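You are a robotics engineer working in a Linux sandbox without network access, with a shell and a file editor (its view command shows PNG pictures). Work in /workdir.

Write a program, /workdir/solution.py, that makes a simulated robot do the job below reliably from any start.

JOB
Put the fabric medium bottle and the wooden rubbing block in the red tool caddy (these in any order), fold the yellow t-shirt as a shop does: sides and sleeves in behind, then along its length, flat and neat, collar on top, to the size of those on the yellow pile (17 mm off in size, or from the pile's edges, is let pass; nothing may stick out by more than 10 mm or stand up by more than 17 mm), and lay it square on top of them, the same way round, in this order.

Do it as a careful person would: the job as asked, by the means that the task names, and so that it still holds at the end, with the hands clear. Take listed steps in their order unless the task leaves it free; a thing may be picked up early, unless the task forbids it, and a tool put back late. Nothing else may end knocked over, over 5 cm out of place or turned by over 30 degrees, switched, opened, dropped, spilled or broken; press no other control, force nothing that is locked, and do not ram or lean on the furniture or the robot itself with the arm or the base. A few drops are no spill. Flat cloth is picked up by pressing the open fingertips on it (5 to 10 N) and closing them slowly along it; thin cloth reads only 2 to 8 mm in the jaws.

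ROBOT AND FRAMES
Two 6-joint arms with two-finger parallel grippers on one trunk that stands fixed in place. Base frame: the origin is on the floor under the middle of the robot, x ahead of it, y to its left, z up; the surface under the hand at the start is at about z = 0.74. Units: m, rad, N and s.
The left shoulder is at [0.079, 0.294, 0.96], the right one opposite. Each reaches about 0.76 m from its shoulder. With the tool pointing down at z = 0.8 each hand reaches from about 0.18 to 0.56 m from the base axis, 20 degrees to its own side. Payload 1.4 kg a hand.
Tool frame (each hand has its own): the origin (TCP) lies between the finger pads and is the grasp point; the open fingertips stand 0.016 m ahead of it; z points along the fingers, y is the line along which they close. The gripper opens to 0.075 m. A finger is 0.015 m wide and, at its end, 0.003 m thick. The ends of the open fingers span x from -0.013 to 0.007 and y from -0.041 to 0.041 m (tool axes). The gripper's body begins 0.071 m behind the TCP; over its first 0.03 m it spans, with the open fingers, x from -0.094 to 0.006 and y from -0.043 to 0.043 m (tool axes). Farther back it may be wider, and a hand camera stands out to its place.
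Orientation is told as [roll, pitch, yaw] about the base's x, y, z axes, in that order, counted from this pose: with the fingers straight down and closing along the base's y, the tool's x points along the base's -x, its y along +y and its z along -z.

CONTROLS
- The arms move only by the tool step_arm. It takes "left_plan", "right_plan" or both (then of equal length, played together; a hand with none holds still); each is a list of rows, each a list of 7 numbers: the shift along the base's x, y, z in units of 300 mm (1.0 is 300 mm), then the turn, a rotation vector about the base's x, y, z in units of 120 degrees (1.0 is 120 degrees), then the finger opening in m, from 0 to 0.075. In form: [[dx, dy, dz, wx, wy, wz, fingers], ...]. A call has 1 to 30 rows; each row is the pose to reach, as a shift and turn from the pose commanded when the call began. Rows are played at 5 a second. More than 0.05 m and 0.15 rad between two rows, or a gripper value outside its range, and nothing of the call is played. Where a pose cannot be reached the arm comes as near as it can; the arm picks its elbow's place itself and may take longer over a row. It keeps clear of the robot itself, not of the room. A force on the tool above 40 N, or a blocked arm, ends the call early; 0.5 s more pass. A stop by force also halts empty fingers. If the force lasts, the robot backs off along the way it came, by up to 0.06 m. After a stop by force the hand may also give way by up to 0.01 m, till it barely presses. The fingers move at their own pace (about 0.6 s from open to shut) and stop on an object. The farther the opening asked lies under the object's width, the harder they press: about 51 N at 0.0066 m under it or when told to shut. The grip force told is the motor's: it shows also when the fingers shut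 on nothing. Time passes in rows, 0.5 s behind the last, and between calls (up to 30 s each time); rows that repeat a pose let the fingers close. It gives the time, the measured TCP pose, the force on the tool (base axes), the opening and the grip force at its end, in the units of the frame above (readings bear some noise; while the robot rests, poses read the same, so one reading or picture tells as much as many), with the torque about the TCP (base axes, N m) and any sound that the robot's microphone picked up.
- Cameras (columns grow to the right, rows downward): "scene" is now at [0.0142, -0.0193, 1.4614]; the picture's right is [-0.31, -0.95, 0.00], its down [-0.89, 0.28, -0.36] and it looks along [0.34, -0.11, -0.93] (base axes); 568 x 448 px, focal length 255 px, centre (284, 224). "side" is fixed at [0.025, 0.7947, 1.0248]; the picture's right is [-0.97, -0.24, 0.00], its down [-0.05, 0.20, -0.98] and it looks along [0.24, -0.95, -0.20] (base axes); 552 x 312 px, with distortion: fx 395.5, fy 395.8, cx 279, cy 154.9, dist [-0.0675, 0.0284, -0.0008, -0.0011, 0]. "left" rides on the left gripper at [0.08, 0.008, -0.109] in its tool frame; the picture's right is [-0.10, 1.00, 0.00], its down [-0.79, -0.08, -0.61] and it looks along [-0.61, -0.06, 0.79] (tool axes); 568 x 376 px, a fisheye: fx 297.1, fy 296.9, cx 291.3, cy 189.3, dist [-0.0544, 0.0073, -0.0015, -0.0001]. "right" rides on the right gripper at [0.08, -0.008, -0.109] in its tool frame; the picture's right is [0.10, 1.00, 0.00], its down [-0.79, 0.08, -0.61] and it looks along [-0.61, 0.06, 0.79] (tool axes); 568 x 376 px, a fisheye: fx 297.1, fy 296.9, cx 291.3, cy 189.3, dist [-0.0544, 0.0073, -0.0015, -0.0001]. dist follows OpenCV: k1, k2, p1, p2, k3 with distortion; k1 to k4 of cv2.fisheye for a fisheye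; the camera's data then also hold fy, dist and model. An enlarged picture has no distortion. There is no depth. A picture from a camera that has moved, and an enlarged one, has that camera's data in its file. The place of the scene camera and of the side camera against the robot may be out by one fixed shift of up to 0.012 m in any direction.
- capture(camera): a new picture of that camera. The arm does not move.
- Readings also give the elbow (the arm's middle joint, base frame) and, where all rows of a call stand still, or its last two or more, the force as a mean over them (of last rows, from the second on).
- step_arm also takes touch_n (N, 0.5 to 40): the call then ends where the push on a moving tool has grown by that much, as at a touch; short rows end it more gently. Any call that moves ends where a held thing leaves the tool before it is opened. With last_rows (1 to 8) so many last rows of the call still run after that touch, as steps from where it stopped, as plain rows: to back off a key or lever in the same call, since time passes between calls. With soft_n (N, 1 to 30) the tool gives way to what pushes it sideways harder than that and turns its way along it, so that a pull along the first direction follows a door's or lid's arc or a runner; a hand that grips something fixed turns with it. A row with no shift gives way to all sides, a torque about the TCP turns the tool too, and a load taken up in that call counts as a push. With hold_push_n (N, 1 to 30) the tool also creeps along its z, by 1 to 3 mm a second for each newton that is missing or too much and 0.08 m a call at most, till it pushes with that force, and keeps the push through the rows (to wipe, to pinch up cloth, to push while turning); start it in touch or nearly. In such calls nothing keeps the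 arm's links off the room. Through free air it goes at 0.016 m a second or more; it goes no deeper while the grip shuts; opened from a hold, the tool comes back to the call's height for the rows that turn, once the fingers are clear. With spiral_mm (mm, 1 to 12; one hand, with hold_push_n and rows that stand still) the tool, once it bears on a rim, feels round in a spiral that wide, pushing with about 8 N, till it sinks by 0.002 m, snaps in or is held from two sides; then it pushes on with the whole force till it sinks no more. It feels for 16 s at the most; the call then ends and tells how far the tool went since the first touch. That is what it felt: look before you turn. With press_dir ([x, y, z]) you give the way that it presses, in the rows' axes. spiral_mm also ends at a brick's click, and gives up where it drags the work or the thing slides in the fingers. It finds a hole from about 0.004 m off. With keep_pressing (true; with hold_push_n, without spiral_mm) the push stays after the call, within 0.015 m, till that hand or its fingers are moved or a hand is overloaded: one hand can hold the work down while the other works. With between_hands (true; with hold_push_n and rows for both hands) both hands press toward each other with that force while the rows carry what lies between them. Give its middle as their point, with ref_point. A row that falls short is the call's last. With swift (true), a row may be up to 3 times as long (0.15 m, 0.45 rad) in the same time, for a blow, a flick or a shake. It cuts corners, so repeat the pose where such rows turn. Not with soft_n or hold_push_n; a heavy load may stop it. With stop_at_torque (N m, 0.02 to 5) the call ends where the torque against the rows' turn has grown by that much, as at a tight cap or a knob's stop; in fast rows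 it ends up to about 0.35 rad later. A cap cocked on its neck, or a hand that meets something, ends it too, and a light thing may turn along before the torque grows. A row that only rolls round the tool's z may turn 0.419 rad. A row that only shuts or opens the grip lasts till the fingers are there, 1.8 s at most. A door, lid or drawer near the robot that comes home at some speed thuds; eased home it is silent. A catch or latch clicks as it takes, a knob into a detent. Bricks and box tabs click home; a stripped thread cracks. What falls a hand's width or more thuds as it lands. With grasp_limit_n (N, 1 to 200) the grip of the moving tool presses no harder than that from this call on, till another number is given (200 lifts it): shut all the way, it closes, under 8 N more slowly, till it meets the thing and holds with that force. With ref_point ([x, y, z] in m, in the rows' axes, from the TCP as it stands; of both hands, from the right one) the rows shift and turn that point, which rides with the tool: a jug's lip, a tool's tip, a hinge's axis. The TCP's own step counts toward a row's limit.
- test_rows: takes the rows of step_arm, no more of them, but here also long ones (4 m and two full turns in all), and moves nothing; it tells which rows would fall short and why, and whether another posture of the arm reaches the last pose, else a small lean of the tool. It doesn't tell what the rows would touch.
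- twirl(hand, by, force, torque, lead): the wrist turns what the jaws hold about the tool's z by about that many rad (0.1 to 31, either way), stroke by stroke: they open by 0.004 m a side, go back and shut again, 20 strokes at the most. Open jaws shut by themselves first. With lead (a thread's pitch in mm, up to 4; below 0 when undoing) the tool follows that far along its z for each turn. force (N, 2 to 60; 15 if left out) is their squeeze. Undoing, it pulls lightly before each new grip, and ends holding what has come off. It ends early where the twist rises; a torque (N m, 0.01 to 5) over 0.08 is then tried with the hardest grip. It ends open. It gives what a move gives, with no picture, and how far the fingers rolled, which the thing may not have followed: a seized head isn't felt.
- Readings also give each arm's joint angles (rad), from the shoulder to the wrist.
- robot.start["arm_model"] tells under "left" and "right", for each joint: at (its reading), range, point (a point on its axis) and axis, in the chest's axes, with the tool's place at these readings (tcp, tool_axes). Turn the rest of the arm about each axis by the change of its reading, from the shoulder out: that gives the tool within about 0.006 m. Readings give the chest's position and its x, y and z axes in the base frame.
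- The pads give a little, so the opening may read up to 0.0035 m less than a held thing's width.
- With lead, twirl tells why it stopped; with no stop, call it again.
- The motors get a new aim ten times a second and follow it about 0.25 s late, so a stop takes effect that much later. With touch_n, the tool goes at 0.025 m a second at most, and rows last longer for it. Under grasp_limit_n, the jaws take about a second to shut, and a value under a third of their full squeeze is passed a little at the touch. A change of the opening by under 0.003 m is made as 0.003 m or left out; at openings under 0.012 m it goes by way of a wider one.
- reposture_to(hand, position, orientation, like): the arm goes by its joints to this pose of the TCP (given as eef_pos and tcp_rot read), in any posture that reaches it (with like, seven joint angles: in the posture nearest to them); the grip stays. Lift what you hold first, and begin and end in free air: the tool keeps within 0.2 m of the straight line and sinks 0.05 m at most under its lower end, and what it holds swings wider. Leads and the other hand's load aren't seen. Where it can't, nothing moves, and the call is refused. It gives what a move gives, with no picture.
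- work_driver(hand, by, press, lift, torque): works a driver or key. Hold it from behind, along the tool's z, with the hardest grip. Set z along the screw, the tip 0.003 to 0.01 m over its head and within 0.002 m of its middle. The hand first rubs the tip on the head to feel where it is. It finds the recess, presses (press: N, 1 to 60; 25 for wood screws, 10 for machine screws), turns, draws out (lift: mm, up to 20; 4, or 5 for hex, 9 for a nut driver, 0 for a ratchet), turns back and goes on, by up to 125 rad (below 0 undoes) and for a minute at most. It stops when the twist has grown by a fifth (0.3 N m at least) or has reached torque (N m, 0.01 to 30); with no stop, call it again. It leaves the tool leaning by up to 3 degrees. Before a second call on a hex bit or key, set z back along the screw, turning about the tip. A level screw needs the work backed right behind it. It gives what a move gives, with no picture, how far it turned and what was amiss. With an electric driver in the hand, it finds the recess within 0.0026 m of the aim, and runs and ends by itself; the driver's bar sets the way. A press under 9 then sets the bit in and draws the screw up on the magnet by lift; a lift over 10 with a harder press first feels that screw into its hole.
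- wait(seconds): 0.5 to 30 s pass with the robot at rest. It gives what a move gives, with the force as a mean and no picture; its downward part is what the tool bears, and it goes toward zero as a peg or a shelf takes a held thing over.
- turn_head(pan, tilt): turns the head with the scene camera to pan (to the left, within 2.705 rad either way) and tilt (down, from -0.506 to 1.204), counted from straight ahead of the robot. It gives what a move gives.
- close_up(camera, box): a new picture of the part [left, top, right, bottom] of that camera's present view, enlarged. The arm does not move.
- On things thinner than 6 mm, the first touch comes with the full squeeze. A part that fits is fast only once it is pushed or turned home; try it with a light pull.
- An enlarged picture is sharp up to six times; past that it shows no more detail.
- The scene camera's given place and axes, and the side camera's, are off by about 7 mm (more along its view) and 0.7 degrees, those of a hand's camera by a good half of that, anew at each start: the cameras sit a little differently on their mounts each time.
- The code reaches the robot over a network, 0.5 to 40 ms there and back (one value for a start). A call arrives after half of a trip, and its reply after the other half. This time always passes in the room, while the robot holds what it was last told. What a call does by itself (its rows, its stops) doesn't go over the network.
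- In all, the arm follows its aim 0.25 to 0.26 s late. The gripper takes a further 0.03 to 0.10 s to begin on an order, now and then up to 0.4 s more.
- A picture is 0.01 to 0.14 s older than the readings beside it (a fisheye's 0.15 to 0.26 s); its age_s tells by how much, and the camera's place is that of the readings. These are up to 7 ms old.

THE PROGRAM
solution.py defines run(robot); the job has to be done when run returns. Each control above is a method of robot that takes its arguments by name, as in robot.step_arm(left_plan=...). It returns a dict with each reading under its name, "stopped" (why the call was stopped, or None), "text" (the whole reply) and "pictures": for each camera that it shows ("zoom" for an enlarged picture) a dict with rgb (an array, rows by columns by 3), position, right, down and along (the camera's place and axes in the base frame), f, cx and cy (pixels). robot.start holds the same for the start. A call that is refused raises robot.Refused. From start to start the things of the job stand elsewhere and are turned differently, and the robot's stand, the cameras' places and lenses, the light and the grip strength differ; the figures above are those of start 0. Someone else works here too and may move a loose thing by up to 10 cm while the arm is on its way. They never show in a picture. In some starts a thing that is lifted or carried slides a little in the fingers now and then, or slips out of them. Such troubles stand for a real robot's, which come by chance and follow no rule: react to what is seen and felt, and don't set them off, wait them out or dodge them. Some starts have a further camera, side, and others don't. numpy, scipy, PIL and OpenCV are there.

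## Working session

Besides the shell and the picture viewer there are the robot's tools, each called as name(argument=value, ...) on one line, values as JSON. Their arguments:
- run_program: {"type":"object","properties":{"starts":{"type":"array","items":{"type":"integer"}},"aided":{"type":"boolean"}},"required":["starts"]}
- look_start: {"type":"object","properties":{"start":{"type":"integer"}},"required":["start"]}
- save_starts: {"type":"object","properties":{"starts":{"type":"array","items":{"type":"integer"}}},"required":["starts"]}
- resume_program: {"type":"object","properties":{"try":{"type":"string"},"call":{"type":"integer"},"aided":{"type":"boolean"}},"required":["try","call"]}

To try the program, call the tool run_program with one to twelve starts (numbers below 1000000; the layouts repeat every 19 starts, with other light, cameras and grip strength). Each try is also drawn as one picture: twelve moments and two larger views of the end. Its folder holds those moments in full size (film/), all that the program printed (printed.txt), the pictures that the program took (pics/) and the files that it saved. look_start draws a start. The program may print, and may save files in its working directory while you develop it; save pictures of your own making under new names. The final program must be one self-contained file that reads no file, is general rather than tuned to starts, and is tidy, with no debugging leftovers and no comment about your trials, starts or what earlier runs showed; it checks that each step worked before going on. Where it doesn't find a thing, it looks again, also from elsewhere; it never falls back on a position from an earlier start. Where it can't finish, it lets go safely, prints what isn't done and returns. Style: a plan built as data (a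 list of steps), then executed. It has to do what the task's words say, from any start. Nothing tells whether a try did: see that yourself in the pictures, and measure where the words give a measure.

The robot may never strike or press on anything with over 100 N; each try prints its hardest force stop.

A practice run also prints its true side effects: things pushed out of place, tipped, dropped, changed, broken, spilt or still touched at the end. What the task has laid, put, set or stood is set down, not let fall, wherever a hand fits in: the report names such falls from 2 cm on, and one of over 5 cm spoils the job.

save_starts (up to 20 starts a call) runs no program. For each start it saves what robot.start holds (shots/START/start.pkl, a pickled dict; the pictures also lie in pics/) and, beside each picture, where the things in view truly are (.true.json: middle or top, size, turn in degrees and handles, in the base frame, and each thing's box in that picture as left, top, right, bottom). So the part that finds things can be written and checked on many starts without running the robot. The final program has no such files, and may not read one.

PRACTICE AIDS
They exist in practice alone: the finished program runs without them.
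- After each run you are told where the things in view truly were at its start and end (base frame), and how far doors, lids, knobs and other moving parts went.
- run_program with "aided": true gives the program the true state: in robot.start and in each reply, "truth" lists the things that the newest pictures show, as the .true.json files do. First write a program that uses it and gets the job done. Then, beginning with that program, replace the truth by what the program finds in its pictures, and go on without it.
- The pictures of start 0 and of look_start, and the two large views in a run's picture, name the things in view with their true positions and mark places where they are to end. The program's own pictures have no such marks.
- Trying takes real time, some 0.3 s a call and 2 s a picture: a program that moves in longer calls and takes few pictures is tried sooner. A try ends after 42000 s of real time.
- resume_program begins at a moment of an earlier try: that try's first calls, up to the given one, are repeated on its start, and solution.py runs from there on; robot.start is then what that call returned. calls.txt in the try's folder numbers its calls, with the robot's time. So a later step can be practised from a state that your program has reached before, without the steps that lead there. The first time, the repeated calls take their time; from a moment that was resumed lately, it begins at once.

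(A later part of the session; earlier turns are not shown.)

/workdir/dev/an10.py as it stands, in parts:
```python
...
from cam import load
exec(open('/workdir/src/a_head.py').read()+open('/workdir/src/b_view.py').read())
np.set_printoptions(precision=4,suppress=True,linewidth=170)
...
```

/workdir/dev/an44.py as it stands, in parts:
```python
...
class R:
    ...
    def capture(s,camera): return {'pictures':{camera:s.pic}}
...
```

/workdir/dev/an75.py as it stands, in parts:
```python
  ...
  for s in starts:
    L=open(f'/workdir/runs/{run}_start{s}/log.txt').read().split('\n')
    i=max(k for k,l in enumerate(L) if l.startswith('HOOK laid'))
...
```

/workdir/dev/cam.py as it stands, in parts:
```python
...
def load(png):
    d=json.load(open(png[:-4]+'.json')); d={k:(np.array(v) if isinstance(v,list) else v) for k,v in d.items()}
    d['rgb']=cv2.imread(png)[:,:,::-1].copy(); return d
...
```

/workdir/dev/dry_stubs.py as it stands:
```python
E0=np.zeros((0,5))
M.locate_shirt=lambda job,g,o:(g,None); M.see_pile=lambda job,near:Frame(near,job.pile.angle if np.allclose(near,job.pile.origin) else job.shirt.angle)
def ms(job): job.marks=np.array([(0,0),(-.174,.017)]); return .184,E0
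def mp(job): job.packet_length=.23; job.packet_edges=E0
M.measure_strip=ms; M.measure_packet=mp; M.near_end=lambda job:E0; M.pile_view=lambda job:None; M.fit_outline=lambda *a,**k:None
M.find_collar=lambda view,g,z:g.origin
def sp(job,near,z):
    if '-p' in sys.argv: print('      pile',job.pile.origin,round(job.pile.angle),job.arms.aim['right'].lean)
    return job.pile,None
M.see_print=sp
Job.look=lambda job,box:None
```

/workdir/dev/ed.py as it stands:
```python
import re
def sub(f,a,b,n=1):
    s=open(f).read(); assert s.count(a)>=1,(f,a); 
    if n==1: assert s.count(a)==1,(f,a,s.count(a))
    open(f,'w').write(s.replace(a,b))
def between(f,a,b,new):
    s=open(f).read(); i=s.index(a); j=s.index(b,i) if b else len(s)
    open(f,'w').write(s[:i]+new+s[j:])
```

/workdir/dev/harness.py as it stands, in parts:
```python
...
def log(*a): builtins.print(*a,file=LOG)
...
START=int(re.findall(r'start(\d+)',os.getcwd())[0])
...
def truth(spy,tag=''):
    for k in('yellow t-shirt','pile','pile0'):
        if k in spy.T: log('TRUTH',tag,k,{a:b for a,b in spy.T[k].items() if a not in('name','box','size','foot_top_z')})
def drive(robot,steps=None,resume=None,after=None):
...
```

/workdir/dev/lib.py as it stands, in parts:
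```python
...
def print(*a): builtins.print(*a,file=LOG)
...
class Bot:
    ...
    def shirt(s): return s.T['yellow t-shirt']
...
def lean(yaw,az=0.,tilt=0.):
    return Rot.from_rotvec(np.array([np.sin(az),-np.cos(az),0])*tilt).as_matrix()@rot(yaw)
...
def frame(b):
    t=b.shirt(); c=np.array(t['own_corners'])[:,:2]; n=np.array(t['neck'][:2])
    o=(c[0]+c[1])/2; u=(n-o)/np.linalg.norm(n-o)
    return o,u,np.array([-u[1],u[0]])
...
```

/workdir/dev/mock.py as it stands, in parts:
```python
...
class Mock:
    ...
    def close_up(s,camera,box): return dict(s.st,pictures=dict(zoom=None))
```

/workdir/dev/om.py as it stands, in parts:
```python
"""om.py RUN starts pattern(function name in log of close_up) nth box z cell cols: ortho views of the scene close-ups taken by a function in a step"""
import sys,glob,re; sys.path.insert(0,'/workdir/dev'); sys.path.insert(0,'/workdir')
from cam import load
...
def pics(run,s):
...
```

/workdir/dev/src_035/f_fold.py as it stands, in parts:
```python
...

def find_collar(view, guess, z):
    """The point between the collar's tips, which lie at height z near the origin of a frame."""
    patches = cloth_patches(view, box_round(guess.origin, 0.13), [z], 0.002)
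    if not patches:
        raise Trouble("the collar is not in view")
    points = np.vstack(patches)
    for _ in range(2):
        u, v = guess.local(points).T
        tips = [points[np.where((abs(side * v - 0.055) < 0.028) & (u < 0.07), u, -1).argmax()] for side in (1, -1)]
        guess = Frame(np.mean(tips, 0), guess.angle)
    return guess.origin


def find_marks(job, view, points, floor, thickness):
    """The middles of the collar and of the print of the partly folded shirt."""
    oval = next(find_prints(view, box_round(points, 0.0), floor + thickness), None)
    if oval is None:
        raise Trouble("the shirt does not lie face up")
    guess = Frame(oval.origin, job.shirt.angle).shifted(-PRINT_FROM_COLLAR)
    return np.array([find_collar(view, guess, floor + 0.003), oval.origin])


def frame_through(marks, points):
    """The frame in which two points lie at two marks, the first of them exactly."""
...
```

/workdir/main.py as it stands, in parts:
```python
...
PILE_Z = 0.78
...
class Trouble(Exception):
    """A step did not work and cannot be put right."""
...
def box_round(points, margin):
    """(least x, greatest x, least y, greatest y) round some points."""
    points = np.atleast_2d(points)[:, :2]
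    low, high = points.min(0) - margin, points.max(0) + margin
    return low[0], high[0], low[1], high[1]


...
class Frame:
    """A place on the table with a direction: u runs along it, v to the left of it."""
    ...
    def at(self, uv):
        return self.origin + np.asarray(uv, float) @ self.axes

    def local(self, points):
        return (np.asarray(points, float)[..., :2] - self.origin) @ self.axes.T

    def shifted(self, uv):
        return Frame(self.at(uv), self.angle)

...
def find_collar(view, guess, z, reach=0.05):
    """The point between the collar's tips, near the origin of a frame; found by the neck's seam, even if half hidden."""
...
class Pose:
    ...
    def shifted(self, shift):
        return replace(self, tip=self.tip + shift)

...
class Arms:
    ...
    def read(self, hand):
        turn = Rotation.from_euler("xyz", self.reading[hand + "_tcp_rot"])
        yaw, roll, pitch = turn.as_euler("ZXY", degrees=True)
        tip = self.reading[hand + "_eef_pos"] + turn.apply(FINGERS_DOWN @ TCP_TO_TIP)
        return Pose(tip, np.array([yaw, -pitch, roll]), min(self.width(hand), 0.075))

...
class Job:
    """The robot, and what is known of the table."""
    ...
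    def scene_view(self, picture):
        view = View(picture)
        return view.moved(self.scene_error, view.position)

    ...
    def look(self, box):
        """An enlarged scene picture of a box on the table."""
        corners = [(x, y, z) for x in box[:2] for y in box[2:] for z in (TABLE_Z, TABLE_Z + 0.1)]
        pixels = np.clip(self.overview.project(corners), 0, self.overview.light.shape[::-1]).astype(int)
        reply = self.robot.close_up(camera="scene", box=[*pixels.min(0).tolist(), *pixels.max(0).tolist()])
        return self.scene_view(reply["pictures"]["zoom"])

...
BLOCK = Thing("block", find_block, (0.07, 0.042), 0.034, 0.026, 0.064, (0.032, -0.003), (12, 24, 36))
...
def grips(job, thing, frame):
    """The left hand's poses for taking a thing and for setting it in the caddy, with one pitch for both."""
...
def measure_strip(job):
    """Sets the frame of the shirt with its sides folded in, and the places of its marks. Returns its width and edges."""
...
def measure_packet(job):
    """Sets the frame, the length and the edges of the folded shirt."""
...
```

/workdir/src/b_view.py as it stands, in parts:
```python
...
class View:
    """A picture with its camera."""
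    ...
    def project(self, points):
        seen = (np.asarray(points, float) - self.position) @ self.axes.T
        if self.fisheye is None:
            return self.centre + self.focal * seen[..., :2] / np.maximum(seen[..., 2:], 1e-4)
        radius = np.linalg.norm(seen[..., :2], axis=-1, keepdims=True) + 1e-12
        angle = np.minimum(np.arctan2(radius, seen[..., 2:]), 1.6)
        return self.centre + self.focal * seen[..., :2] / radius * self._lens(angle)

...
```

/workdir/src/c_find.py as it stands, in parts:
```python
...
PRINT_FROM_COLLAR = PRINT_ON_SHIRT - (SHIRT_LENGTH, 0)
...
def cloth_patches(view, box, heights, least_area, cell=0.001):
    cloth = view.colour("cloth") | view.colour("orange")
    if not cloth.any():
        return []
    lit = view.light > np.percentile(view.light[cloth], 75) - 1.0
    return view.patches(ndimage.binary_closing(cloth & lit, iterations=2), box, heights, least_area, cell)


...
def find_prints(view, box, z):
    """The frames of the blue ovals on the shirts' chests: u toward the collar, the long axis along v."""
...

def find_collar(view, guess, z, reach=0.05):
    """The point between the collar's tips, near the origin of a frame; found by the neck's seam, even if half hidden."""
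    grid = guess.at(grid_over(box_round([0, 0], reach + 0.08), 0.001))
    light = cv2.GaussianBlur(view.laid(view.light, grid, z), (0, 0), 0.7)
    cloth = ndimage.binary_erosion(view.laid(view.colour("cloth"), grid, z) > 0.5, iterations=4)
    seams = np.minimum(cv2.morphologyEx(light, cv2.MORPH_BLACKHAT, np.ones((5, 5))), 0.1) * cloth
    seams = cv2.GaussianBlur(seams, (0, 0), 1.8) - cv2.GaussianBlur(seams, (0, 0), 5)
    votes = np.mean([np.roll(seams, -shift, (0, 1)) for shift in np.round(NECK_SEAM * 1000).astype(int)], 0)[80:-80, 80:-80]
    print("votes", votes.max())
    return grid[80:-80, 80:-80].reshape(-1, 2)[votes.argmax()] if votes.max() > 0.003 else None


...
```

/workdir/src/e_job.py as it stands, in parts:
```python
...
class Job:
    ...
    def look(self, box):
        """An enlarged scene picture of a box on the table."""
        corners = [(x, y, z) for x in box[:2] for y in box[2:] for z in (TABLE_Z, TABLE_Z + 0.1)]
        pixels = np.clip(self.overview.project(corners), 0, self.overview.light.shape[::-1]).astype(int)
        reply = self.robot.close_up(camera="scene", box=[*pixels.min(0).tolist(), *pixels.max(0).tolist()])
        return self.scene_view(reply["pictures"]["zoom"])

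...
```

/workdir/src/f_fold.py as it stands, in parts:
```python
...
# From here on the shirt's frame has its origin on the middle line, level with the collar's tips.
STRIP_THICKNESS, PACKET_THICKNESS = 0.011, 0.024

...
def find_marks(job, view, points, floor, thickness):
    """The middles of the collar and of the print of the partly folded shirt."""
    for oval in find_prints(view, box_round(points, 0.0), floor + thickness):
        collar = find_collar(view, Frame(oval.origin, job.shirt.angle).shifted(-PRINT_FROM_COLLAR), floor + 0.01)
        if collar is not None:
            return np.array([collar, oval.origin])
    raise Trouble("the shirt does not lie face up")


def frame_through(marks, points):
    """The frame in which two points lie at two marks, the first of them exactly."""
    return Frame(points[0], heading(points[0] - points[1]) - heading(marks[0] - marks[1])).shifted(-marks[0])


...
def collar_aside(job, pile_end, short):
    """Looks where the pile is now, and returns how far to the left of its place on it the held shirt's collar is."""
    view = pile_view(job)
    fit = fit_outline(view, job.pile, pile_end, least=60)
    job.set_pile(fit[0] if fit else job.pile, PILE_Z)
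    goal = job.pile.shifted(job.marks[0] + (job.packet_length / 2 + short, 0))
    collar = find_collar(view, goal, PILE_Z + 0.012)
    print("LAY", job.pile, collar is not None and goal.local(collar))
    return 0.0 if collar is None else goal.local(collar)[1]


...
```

```bash
cd /workdir; python3 dev/dry.py -v 9 | sed -n '/slide the pile back/,$p' | grep -B2 -A2 "\[0.0\]" | cut -c1-120; python3 dev/dry.py -v 10 4 | sed -n '/fold the shirt along/,/slide the shirt/p' | cut -c1-150 | grep -v " 1\.[0-9]* *\] " | head -70
```

```text
    r [ 0.465 -0.446  1.011] [58. 22. -6.] 0.045 0.442 0.158 [0.033]
    r [ 0.459 -0.443  1.043] [49. 29. -6.] 0.045 0.442 0.165 [0.032]
    r [ 0.455 -0.441  1.067] [43. 34. -4.] 0.045 0.442 0.172 [0.0]
    r [ 0.454 -0.44   1.074] [41. 38. -3.] 0.045 0.443 0.173 [0.031]
    r [ 0.449 -0.437  1.106] [32. 43.  0.] 0.045 0.442 0.17 [0.029]
fold the shirt along its length
    l [0.451 0.092 0.927] [-60.  45.   0.] 0.045 r [ 0.44  -0.262  0.98 ] [47. 51.  0.] 0.045 0.289 0.089 [0.166, 0.183]
    l [0.468 0.011 0.878] [-79.  42.   0.] 0.045 r [ 0.445 -0.223  0.905] [63. 43.  0.] 0.045 0.168 0.09 [0.104, 0.176]
    l [ 0.486 -0.071  0.83 ] [-98.  40.   0.] 0.045 r [ 0.45  -0.184  0.83 ] [78. 36.  0.] 0.045 0.056 0.086 [0.026, 0.158]
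    l [ 0.466 -0.091  0.81 ] [-98.  38.   0.] 0.045 r [ 0.456 -0.211  0.81 ] [78. 36.  0.] 0.045 0.053 0.086 [0.032, 0.156]
    l [ 0.466 -0.091  0.788] [-98.  38.   0.] 0.045 r [ 0.456 -0.211  0.788] [78. 36.  0.] 0.045 0.053 0.064 [0.036, 0.161]
    l [ 0.466 -0.091  0.758] [-98.  38.   0.] 0.045 r [ 0.456 -0.211  0.758] [78. 36.  0.] 0.045 0.053 0.034 [0.039, 0.166]
    l [ 0.466 -0.091  0.743] [-98.  38.   0.] 0.045 r [ 0.456 -0.211  0.748] [78. 36.  0.] 0.045 0.053 0.019 [0.04, 0.167]
    l [ 0.466 -0.091  0.743] [-98.  38.   0.] 0.045 r [ 0.456 -0.211  0.748] [78. 36.  0.] 0.045 0.053 0.019 [0.04, 0.167]
    l [ 0.466 -0.091  0.749] [-98.  38.   0.] 0.003 r [ 0.456 -0.211  0.749] [78. 36.  0.] 0.003 0.053 0.019 [0.04, 0.167]
    l [ 0.481 -0.091  0.79 ] [-98.  38.   0.] 0.003 r [ 0.471 -0.214  0.79 ] [78. 36.  0.] 0.003 0.057 0.06 [0.024, 0.146]
    l [ 0.526 -0.095  0.843] [-98.  46.   9.] 0.003 r [ 0.515 -0.218  0.843] [78. 36.  0.] 0.003 0.078 0.092 [0.023, 0.089]
    l [ 0.448 -0.088  0.843] [-98.  38.   0.] 0.003 r [ 0.437 -0.211  0.843] [78. 36.  0.] 0.003 0.057 0.105 [0.043, 0.164]
    l [ 0.369 -0.081  0.843] [-98.  38.   0.] 0.003 r [ 0.358 -0.204  0.843] [78. 36.  0.] 0.003 0.057 0.101 [0.109, 0.238]
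    l [ 0.305 -0.075  0.803] [-98.  38.   0.] 0.003 r [ 0.294 -0.199  0.803] [78. 36.  0.] 0.003 0.057 0.052 [0.17, 0.314]
    l [ 0.268 -0.072  0.761] [-98.  38.   0.] 0.003 r [ 0.257 -0.196  0.761] [78. 36.  0.] 0.003 0.057 0.002 [0.204, 0.365]
    l [ 0.252 -0.071  0.791] [-98.  38.   0.] 0.024 r [ 0.241 -0.194  0.791] [78. 36.  0.] 0.024 0.057 0.006 [0.211, 0.368]
    l [ 0.259 -0.043  0.866] [-92.  39.   0.] 0.045 r [ 0.251 -0.207  0.875] [73. 38.  0.] 0.045 0.096 0.056 [0.215, 0.318]
    l [0.281 0.038 0.911] [-73.  43.   0.] 0.045 r [ 0.281 -0.244  0.946] [57. 46.  0.] 0.045 0.218 0.09 [0.261, 0.273]
  fold_length     t=19 cpu=0.8 {'slackL': 0.023, 'slackR': 0.089, 'gap': 0.051, 'room': 0.002, 'turn': 0}
slide the shirt outward
fold the shirt along its length
    l [0.488 0.093 0.927] [-52.  48.   0.] 0.045 r [ 0.479 -0.262  0.98 ] [47. 51.  0.] 0.045 0.29 0.092 [0.157, 0.156]
    l [0.515 0.012 0.878] [-69.  45.   0.] 0.045 r [ 0.494 -0.223  0.905] [63. 43.  0.] 0.045 0.169 0.087 [0.092, 0.134]
    l [ 0.542 -0.07   0.83 ] [-86.  44.   3.] 0.045 r [ 0.509 -0.184  0.83 ] [78. 36.  0.] 0.045 0.054 0.091 [0.022, 0.102]
    l [ 0.524 -0.091  0.81 ] [-86.  44.   0.] 0.045 r [ 0.514 -0.211  0.81 ] [78. 36.  0.] 0.045 0.057 0.071 [0.023, 0.1]
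    l [ 0.524 -0.091  0.788] [-86.  44.   0.] 0.045 r [ 0.514 -0.211  0.788] [78. 36.  0.] 0.045 0.057 0.049 [0.026, 0.104]
    l [ 0.524 -0.091  0.758] [-86.  42.  -0.] 0.045 r [ 0.514 -0.211  0.758] [78. 36.  0.] 0.045 0.053 0.024 [0.023, 0.108]
    l [ 0.524 -0.091  0.743] [-86.  42.  -0.] 0.045 r [ 0.514 -0.211  0.75 ] [78. 36.  0.] 0.045 0.052 0.009 [0.024, 0.109]
    l [ 0.524 -0.091  0.743] [-86.  42.  -0.] 0.045 r [ 0.514 -0.211  0.75 ] [78. 36.  0.] 0.045 0.052 0.009 [0.024, 0.109]
    l [ 0.524 -0.091  0.75 ] [-86.  42.  -0.] 0.003 r [ 0.514 -0.211  0.749] [78. 36.  0.] 0.003 0.052 0.009 [0.024, 0.109]
    l [ 0.525 -0.089  0.773] [-98.  44.   6.] 0.003 r [ 0.514 -0.213  0.773] [78. 36.  0.] 0.003 0.072 0.027 [0.022, 0.107]
    l [ 0.527 -0.09   0.826] [-98.  44.   9.] 0.003 r [ 0.517 -0.213  0.826] [78. 36.  0.] 0.003 0.074 0.079 [0.024, 0.093]
    l [ 0.478 -0.085  0.843] [-98.  40.   0.] 0.003 r [ 0.467 -0.209  0.843] [78. 36.  0.] 0.003 0.061 0.107 [0.024, 0.136]
    l [ 0.4   -0.079  0.843] [-98.  38.   0.] 0.003 r [ 0.389 -0.202  0.843] [78. 36.  0.] 0.003 0.057 0.112 [0.087, 0.21]
    l [ 0.336 -0.073  0.803] [-98.  38.   0.] 0.003 r [ 0.325 -0.197  0.803] [78. 36.  0.] 0.003 0.057 0.07 [0.149, 0.285]
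    l [ 0.299 -0.07   0.761] [-98.  38.   0.] 0.003 r [ 0.288 -0.193  0.761] [78. 36.  0.] 0.003 0.057 0.015 [0.185, 0.334]
    l [ 0.283 -0.068  0.791] [-98.  38.   0.] 0.024 r [ 0.273 -0.192  0.791] [78. 36.  0.] 0.024 0.057 0.033 [0.193, 0.34]
    l [ 0.289 -0.041  0.866] [-92.  39.   0.] 0.045 r [ 0.281 -0.205  0.875] [73. 38.  0.] 0.045 0.096 0.071 [0.198, 0.298]
    l [0.305 0.04  0.911] [-73.  43.   0.] 0.045 r [ 0.305 -0.243  0.946] [57. 46.  0.] 0.045 0.218 0.104 [0.246, 0.262]
  fold_length     t=19 cpu=0.8 {'slackL': 0.022, 'slackR': 0.086, 'gap': 0.052, 'room': 0.008, 'turn': 0}
slide the shirt outward
```

```bash
cd /workdir; cat > dev/an76.py <<'EOF'
import sys,pickle,ast,time; sys.path[:0]=['/workdir/dev','/workdir']
from om import *
import main as M
np.set_printoptions(precision=1,suppress=True,linewidth=190)
vs=[]
M.print=lambda *a:vs.append(round(float(a[1]),4))
def J(run,s,k):
    j=M.Job.__new__(M.Job); j.__dict__.update(pickle.load(open(f'/workdir/runs/{run}_start{s}/state{k}.pkl','rb'))); return j
for run,starts in (('035',(10,2,4,18,12)),):
  for s in starts:
    P=pics(run,s); L=open(f'/workdir/runs/{run}_start{s}/log.txt').read().split('\n')
    T=lambda tag:[ast.literal_eval(l[l.index('{'):]) for l in L if l.startswith(f'TRUTH {tag} yellow')]
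    j=J(run,s,5); v=j.scene_view(load([p for p,e in P if e[0]=='6' and e[3:]==('close_up','scene')][0])); j.look=lambda b:v
    w,_=measure_strip(j); print(s,'strip',j.marks.ravel()*1000,round(w,4),'true neck',j.shirt.local(T('strip')[0]['neck'])*1000,vs[-1])
    j7=J(run,s,7); v=j.scene_view(load([p for p,e in P if e[0]=='7' and e[3:]==('close_up','scene')][-1])); j.look=lambda b:v; j.shirt=j7.shirt
    measure_packet(j); print('   packet new in old',j7.shirt.local(j.shirt.origin)*1000,round(j.shirt.angle-j7.shirt.angle,1),round(j.packet_length,4),round(j7.packet_length,4),'true neck',j.shirt.local(T('pushed')[-1]['neck'])*1000,vs[-1])
    job=J(run,s,8); fs=[p for p,e in P if e[0]=='9' and e[3:]==('close_up','scene')]; TT=T('over')+T('laid')
    for k,t,short in ((1,TT[0],.1),(2,TT[1],.05),(4,TT[2],.03),(6,TT[3],0)):
        view=job.scene_view(load(fs[k])); g=job.pile.shifted((.112+short,0)); t0=time.time()
        c=find_collar(view,g,PILE_Z+.012)
        print('   ',k,c is not None and job.pile.local(c)*1000,job.pile.local(t['neck'])*1000,vs[-1],round(time.time()-t0,2))
    c=find_collar(view,job.pile.shifted((-.03,0)),PILE_Z); print('    nothing',vs[-1])
j=J('035',7,1); j.caddy=Frame(np.array([.448,.187]),0.); j.things={}
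t0=time.time(); print(grips(j,BLOCK,Frame(np.array([.4866,-.0025]),47.6)),time.time()-t0)
for xy in ((.48,-.02),(.5,0),(.52,.02),(.45,-.05),(.55,.05),(.58,.1)):
    out=[]
    for a in range(-80,100,20):
        try: p=grips(j,BLOCK,Frame(np.array(xy),a))[0]; out.append(tuple(int(x) for x in p.lean[1:]))
        except Trouble: out.append(None)
    print(xy,out)
EOF
python3 dev/an76.py
```

```text
10 strip [  -0.1    4.9 -166.3   16.5] 0.1723 true neck [-7.9  3.4] 0.0109
   packet new in old [30.8  0.4] 1.0 0.247 0.2171 true neck [-41.3   3.8] 0.0085
    1 False [180.2  -4.7] 0.0019 0.03
    2 [156.  -2.] [140.2  -5.7] 0.0068 0.04
    4 [151. -11.] [137.3  -7.8] 0.0145 0.04
    6 [89.  8.] [88.9  4.9] 0.0125 0.05
    nothing 0.0022
2 strip [   0.    -0.6 -164.4   15.8] 0.1727 true neck [-16.1   1.3] 0.0146
   packet new in old [-0.1  0.7] 0.3 0.2269 0.2285 true neck [-16.4   1.6] 0.0151
    1 False [159.1  28.6] 0.0006 0.04
    2 [147.  29.] [123.2  26.3] 0.008 0.03
    4 [139.  20.] [117.2  20.3] 0.0157 0.04
    6 [98. 39.] [79.1 34.1] 0.0109 0.03
    nothing 0.0029
4 strip [  -0.1    5.5 -163.3   15.2] 0.1692 true neck [-8.6  6.3] 0.0178
   packet new in old [-3.6 -2.4] -0.9 0.2384 0.2422 true neck [-6.4  8.7] 0.0217
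    1 False [182.4  -4.9] 0.0014 0.03
    2 [168.   0.] [133.4  -0.8] 0.0142 0.03
    4 [157.  -3.] [128.4  -0.8] 0.0166 0.03
    6 [150.  -2.] [100.4  18.3] 0.015 0.04
    nothing 0.001
18 strip [  -0.2   -4.4 -162.7   12.1] 0.175 true neck [-10.3  -5.3] 0.0145
   packet new in old [-0.2  0.1] 0.1 0.223 0.2245 true neck [-9.3 -6.8] 0.0088
    1 False [175.1  -4.9] 0.0007 0.03
    2 [163.  -7.] [132.2  -6.9] 0.0121 0.03
    4 [152. -10.] [132.2  -7.9] 0.0229 0.04
    6 [109. -11.] [92.2 -7.7] 0.0229 0.03
    nothing 0.0037
12 strip [  -0.3   15.9 -164.4   16.7] 0.1732 true neck [-4.4 17.4] 0.0191
   packet new in old [-3.3  0.7] 0.3 0.2257 0.2302 true neck [-4.1 17.1] 0.0125
    1 False [182.9  23.6] 0.0007 0.03
    2 [162.  28.] [138.8  25.3] 0.012 0.04
    4 [152.  28.] [135.7  26.1] 0.0153 0.03
    6 False [89.9 59.7] 0.0025 0.04
    nothing 0.0029
(Pose(tip=array([ 0.5, -0. ,  0.8]), lean=(47.599999999999994, 0, -10), opening=0.064), Pose(tip=array([0.5, 0.2, 0.8]), lean=(12.0, 0, 0), opening=0.064)) 0.31558752059936523
(0.48, -0.02) [(18, 0), (16, 0), (16, 0), (16, 0), (18, 0), (22, 0), (0, -10), (0, -10), (22, 0)]
(0.5, 0) [(20, 0), (18, 0), (18, 0), (18, 0), (18, 0), (22, 0), (0, -10), (0, -10), (26, 0)]
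(0.52, 0.02) [(22, 0), (20, 0), (18, 0), (20, 0), (20, 0), (24, 0), (6, -10), (0, -10), (34, 0)]
(0.45, -0.05) [(16, 0), (16, 0), (16, 0), (16, 0), (18, 0), (20, 0), (0, -10), (0, -10), (20, 0)]
(0.55, 0.05) [(28, 0), (24, 0), (22, 0), (22, 0), (22, 0), (26, 0), (14, -10), (0, -20), (0, -10)]
(0.58, 0.1) [(36, 0), (26, 0), (24, 0), (24, 0), (24, 0), (28, 0), (38, 0), (0, -20), (-4, -10)]
```

```bash
cd /workdir; cat > /tmp/e.py <<'EOF'
import sys; sys.path.insert(0,'/workdir/dev')
from ed import *
B='/workdir/src/b_view.py'; C='/workdir/src/c_find.py'; F='/workdir/src/f_fold.py'; E='/workdir/src/e_job.py'
sub(C,'''def find_collar(view, guess, z, reach=0.05):
    """The point between the collar's tips, near the origin of a frame; found by the neck's seam, even if half hidden."""''','''def find_collar(view, guess, z):
    """The point between the collar's tips, which lie on the table near the origin of a frame."""
    patches = cloth_patches(view, box_round(guess.origin, 0.13), [z], 0.002)
    if not patches:
        raise Trouble("the collar is not in view")
    points = np.vstack(patches)
    for _ in range(2):
        u, v = guess.local(points).T
        tips = [points[np.where((abs(side * v - 0.055) < 0.028) & (u < 0.07), u, -1).argmax()] for side in (1, -1)]
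        guess = Frame(np.mean(tips, 0), guess.angle)
    return guess.origin


def find_neck(view, guess, z, reach=0.05):
    """The same point, found by the seam round the neck, which may be half hidden and lie over other cloth."""''')
sub(C,'votes.max() > 0.003','votes.max() > 0.005')
between(F,'    for oval in find_prints(view, box_round(points, 0.0), floor','def frame_through','''    oval = next(find_prints(view, box_round(points, 0.0), floor + thickness), None)
    if oval is None:
        raise Trouble("the shirt does not lie face up")
    guess = Frame(oval.origin, job.shirt.angle).shifted(-PRINT_FROM_COLLAR)
    return np.array([find_collar(view, guess, floor + 0.003), oval.origin])


''')
sub(F,'collar = find_collar(view, goal, PILE_Z + 0.012)','collar = find_neck(view, goal.shifted((0.012, 0)), PILE_Z + 0.012)')
sub(F,'STRIP_THICKNESS, PACKET_THICKNESS = 0.011, 0.024','STRIP_THICKNESS, PACKET_THICKNESS = 0.011, 0.026')
EOF
python3 /tmp/e.py; sed -i 's/M.find_collar=lambda/M.find_neck=lambda/' dev/dry_stubs.py; sh dev/build.sh; python3 dev/dry.py -q 10 2 4; cp -r src dev/src_036
cat > solution.py <<'EOF'
import sys; sys.path.insert(0,'/workdir/dev')
from harness import *
def side(spy,pts):
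    if 'sv' not in spy.__dict__:
        try: spy.sv=M.View(spy.capture(camera='side')['pictures']['side'])
        except spy.Refused: spy.sv=None
    if spy.sv is None: return
    px=spy.sv.project(np.array(pts)); lo=np.maximum(px.min(0),0).astype(int); hi=np.minimum(px.max(0),(552,312)).astype(int)
    spy.close_up(camera='side',box=[*lo.tolist(),*hi.tolist()])
def hook(job,tag):
    spy=job.robot; log('HOOK',tag)
    if tag=='strip': side(spy,[(.2,-.04,.72),(.75,-.04,.72),(.2,-.2,.85)])
    elif tag=='top':
        x,y=job.arms.aim['left'].tip[:2]
        side(spy,[(x-.06,y+.05,.73),(x+.28,y+.05,.73),(x-.06,y-.15,.86),(x+.28,y-.15,.86)])
    else:
        x,y=job.pile.origin if tag in('laid','done','home','over') else job.shirt.at((-.115,0))
        d=.28 if tag=='over' else .16
        side(spy,[(x-.16,y+.1,.73),(x+d,y+.1,.73),(x-.16,y-.1,.88),(x+d,y-.1,.88)])
        if tag in('done',): job.look((x-.17,x+.17,y-.17,y+.17))
    log('x wait {'); truth(spy,tag)
M.Job.hook=hook
if START in (12,9):
    M.RISING=[(-0.03,0.08),(0.0,0.13)]; M.TUCKING=[(0.1,0.13),(0.05,0.08),(0.02,0.04),(0.0,0.018)]
def run(robot):
    drive(robot)
EOF
cp solution.py dev/sol036.py; grep -n "truth" dev/harness.py | head -3; python3 - <<'EOF'
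import json,glob
print(open('/workdir/runs/035_start10/calls.txt').read()[:600])
EOF
```

```text
== 10 (0.243, -0.19, 0.368, -0.542, -5)
== 2 (0.293, -0.29, 0.425, -0.682, 3)
== 4 (0.343, -0.14, 0.444, -0.469, -2)
15:        for t in r.get('truth') or []:
52:def truth(spy,tag=''):
66:                job.arms.grip(M.HANDS,0.03); job.arms.park(); job.look((0.17,0.75,-0.5,0.2)); truth(spy)
1 0.2 s test_rows
2 3.6 s step_arm
3 4.3 s reposture_to
4 5.1 s reposture_to
5 6.2 s turn_head
6 6.2 s capture
7 6.5 s close_up
8 7.3 s test_rows
9 10.7 s step_arm
10 10.7 s capture
11 11.5 s capture
12 12.2 s test_rows
13 15.7 s step_arm
14 16.4 s reposture_to
15 17.2 s reposture_to
16 17.2 s capture
17 17.4 s close_up
18 18.0 s close_up
19 18.4 s test_rows
20 21.9 s step_arm
21 21.9 s capture
22 22.2 s test_rows
23 22.9 s step_arm
24 22.9 s test_rows
25 23.6 s step_arm
26 27.8 s step_arm
27 29.7 s step_arm
28 29.8 s test_rows
29 31.0 s step_arm
30 31.1 s test_rows
31 32.2 s step_arm
32 32.2 
```

```bash
cd /workdir; sed -i "s/    log('x wait {'); truth(spy,tag)/    spy.wait(seconds=.5); truth(spy,tag)/; s/START in (12,9)/START in (12,28)/" solution.py; cp solution.py dev/sol036.py
```

```text
(no output)
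```

run_program(starts=[10,4,12,7,40,28], aided=true)

```text
start 10: the program ran to its end; ended at 332 s after 276 calls; force stops 0; side effects: none; picture: runs/036_start10/film.png
truly, at the start (base frame, m): fabric medium bottle middle [0.328, 0.014, 0.79], turned -85.0 degrees; tool caddy top [0.398, 0.195, 0.744], turned -90.0 degrees; wooden rubbing block middle [0.43, 0.013, 0.757], turned -71.0 degrees; yellow t-shirt middle [0.474, -0.19, 0.742], its own corners (two of the hem, then the upper outer ends) [[0.243, -0.023, 0.742], [0.243, -0.356, 0.742], [0.589, -0.442, 0.743], [0.589, 0.062, 0.743]], the middle of its top edge [0.677, -0.19, 0.742], 100% lying open; red tool caddy middle [0.398, 0.195, 0.76], turned -90.0 degrees; folded yellow t-shirt middle [0.368, -0.542, 0.771], turned -95.0 degrees; folded yellow t-shirt middle [0.378, -0.544, 0.75], turned -98.0 degrees
truly, at the end (base frame, m): fabric medium bottle middle [0.357, 0.21, 0.794], turned -61.0 degrees; tool caddy top [0.398, 0.195, 0.744], turned -90.0 degrees; wooden rubbing block middle [0.438, 0.198, 0.761], turned -77.0 degrees; yellow t-shirt middle [0.346, -0.54, 0.792], its own corners (two of the hem, then the upper outer ends) [[0.432, -0.511, 0.79], [0.444, -0.558, 0.789], [0.39, -0.479, 0.792], [0.387, -0.595, 0.801]], the middle of its top edge [0.46, -0.535, 0.784], 28% lying open; red tool caddy middle [0.398, 0.195, 0.76], turned -90.0 degrees

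start 4: the program ran to its end; ended at 303 s after 274 calls; force stops 0; side effects: tee pile was pushed out of place; picture: runs/036_start4/film.png
truly, at the start (base frame, m): fabric medium bottle middle [0.442, 0.109, 0.79], turned -67.0 degrees; tool caddy top [0.498, 0.245, 0.744], turned -90.0 degrees; wooden rubbing block middle [0.563, 0.14, 0.757], turned -83.0 degrees; yellow t-shirt middle [0.574, -0.14, 0.742], its own corners (two of the hem, then the upper outer ends) [[0.343, 0.027, 0.742], [0.343, -0.306, 0.742], [0.689, -0.392, 0.743], [0.689, 0.113, 0.743]], the middle of its top edge [0.777, -0.14, 0.742], 100% lying open; red tool caddy middle [0.498, 0.245, 0.76], turned -90.0 degrees
truly, at the end (base frame, m): fabric medium bottle middle [0.449, 0.261, 0.794], turned -52.0 degrees; tool caddy top [0.498, 0.247, 0.744], turned -89.0 degrees; wooden rubbing block middle [0.531, 0.252, 0.761], turned -76.0 degrees; yellow t-shirt middle [0.571, -0.089, 0.753], its own corners (two of the hem, then the upper outer ends) [[0.509, -0.075, 0.742], [0.527, -0.11, 0.741], [0.607, -0.013, 0.741], [0.649, -0.141, 0.751]], the middle of its top edge [0.712, -0.06, 0.742], 29% lying open; red tool caddy middle [0.498, 0.247, 0.76], turned -89.0 degrees
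FAILED at 9 Trouble('the fingers get no hold on the shirt')

start 12: the program ran to its end; ended at 114 s after 107 calls; force stops 0; side effects: none; picture: runs/036_start12/film.png
truly, at the start (base frame, m): fabric medium bottle middle [0.248, 0.003, 0.79], turned -98.0 degrees; tool caddy top [0.348, 0.145, 0.744], turned -90.0 degrees; wooden rubbing block middle [0.365, -0.035, 0.757], turned -79.0 degrees; yellow t-shirt middle [0.424, -0.24, 0.742], its own corners (two of the hem, then the upper outer ends) [[0.193, -0.073, 0.742], [0.193, -0.406, 0.742], [0.539, -0.492, 0.743], [0.539, 0.012, 0.743]], the middle of its top edge [0.627, -0.24, 0.742], 100% lying open; red tool caddy middle [0.348, 0.145, 0.76], turned -90.0 degrees
truly, at the end (base frame, m): fabric medium bottle middle [0.29, 0.168, 0.794], turned -68.0 degrees; tool caddy top [0.348, 0.143, 0.744], turned -90.0 degrees; wooden rubbing block middle [0.386, 0.141, 0.761], turned -78.0 degrees; yellow t-shirt middle [0.458, -0.132, 0.75], its own corners (two of the hem, then the upper outer ends) [[0.239, -0.071, 0.742], [0.23, -0.237, 0.744], [0.571, -0.322, 0.741], [0.572, -0.065, 0.741]], the middle of its top edge [0.635, -0.115, 0.747], 58% lying open; flank fin middle [0.528, 0.574, 0.771], turned -90.0 degrees; title plaque middle [0.468, 0.625, 0.767], turned -90.0 degrees; winder middle [0.588, 0.58, 0.774], turned -90.0 degrees
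FAILED at 5 Trouble('an arm was stopped while it carried the shirt')

start 7: the program ran to its end; ended at 344 s after 277 calls; force stops 0; side effects: none; picture: runs/036_start7/film.png
truly, at the start (base frame, m): fabric medium bottle middle [0.397, 0.075, 0.79], turned -88.0 degrees; tool caddy top [0.448, 0.195, 0.744], turned -90.0 degrees; wooden rubbing block middle [0.487, 0.021, 0.757], turned -52.0 degrees; yellow t-shirt middle [0.524, -0.19, 0.742], its own corners (two of the hem, then the upper outer ends) [[0.293, -0.023, 0.742], [0.293, -0.356, 0.742], [0.639, -0.442, 0.743], [0.639, 0.062, 0.743]], the middle of its top edge [0.727, -0.19, 0.742], 100% lying open; red tool caddy middle [0.448, 0.195, 0.76], turned -90.0 degrees
truly, at the end (base frame, m): fabric medium bottle middle [0.4, 0.21, 0.794], turned -53.0 degrees; tool caddy top [0.448, 0.195, 0.744], turned -90.0 degrees; wooden rubbing block middle [0.492, 0.182, 0.761], turned -76.0 degrees; yellow t-shirt middle [0.433, -0.576, 0.792], its own corners (two of the hem, then the upper outer ends) [[0.523, -0.548, 0.789], [0.53, -0.601, 0.791], [0.466, -0.504, 0.791], [0.472, -0.637, 0.795]], the middle of its top edge [0.547, -0.575, 0.784], 28% lying open

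start 40: the program ran to its end; ended at 426 s after 389 calls; force stops 3, the hardest at 40 N; side effects: tee pile was pushed out of place; picture: runs/036_start40/film.png
truly, at the start (base frame, m): fabric medium bottle middle [0.3, -0.044, 0.79], turned -109.0 degrees; tool caddy top [0.448, 0.095, 0.744], turned -90.0 degrees; wooden rubbing block middle [0.458, -0.025, 0.757], turned -112.0 degrees; yellow t-shirt middle [0.524, -0.29, 0.742], its own corners (two of the hem, then the upper outer ends) [[0.293, -0.123, 0.742], [0.293, -0.456, 0.742], [0.639, -0.542, 0.743], [0.639, -0.038, 0.743]], the middle of its top edge [0.727, -0.29, 0.742], 100% lying open; red tool caddy middle [0.448, 0.095, 0.76], turned -90.0 degrees
truly, at the end (base frame, m): fabric medium bottle middle [0.429, 0.122, 0.794], turned -79.0 degrees; tool caddy top [0.449, 0.098, 0.744], turned -88.0 degrees; wooden rubbing block middle [0.486, 0.122, 0.761], turned -79.0 degrees; yellow t-shirt middle [0.367, -0.573, 0.792], its own corners (two of the hem, then the upper outer ends) [[0.467, -0.522, 0.789], [0.48, -0.585, 0.79], [0.391, -0.504, 0.792], [0.404, -0.623, 0.799]], the middle of its top edge [0.466, -0.531, 0.79], 27% lying open; title plaque middle [0.568, 0.575, 0.767], turned -90.0 degrees
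FAILED at 10 Trouble('the pile is not back in its place')

start 28: the program ran to its end; ended at 349 s after 294 calls; force stops 0; side effects: none; picture: runs/036_start28/film.png
truly, at the start (base frame, m): fabric medium bottle middle [0.438, 0.046, 0.79], turned -65.0 degrees; tool caddy top [0.498, 0.195, 0.744], turned -90.0 degrees; wooden rubbing block middle [0.526, 0.044, 0.757], turned -95.0 degrees; yellow t-shirt middle [0.574, -0.19, 0.742], its own corners (two of the hem, then the upper outer ends) [[0.343, -0.023, 0.742], [0.343, -0.356, 0.742], [0.689, -0.442, 0.743], [0.689, 0.063, 0.743]], the middle of its top edge [0.777, -0.19, 0.742], 100% lying open; red tool caddy middle [0.498, 0.195, 0.76], turned -90.0 degrees
truly, at the end (base frame, m): fabric medium bottle middle [0.455, 0.209, 0.794], turned -51.0 degrees; tool caddy top [0.498, 0.195, 0.744], turned -90.0 degrees; wooden rubbing block middle [0.528, 0.21, 0.761], turned -80.0 degrees; yellow t-shirt middle [0.476, -0.586, 0.793], its own corners (two of the hem, then the upper outer ends) [[0.565, -0.545, 0.79], [0.573, -0.604, 0.791], [0.513, -0.523, 0.799], [0.512, -0.637, 0.8]], the middle of its top edge [0.588, -0.584, 0.784], 27% lying open
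```

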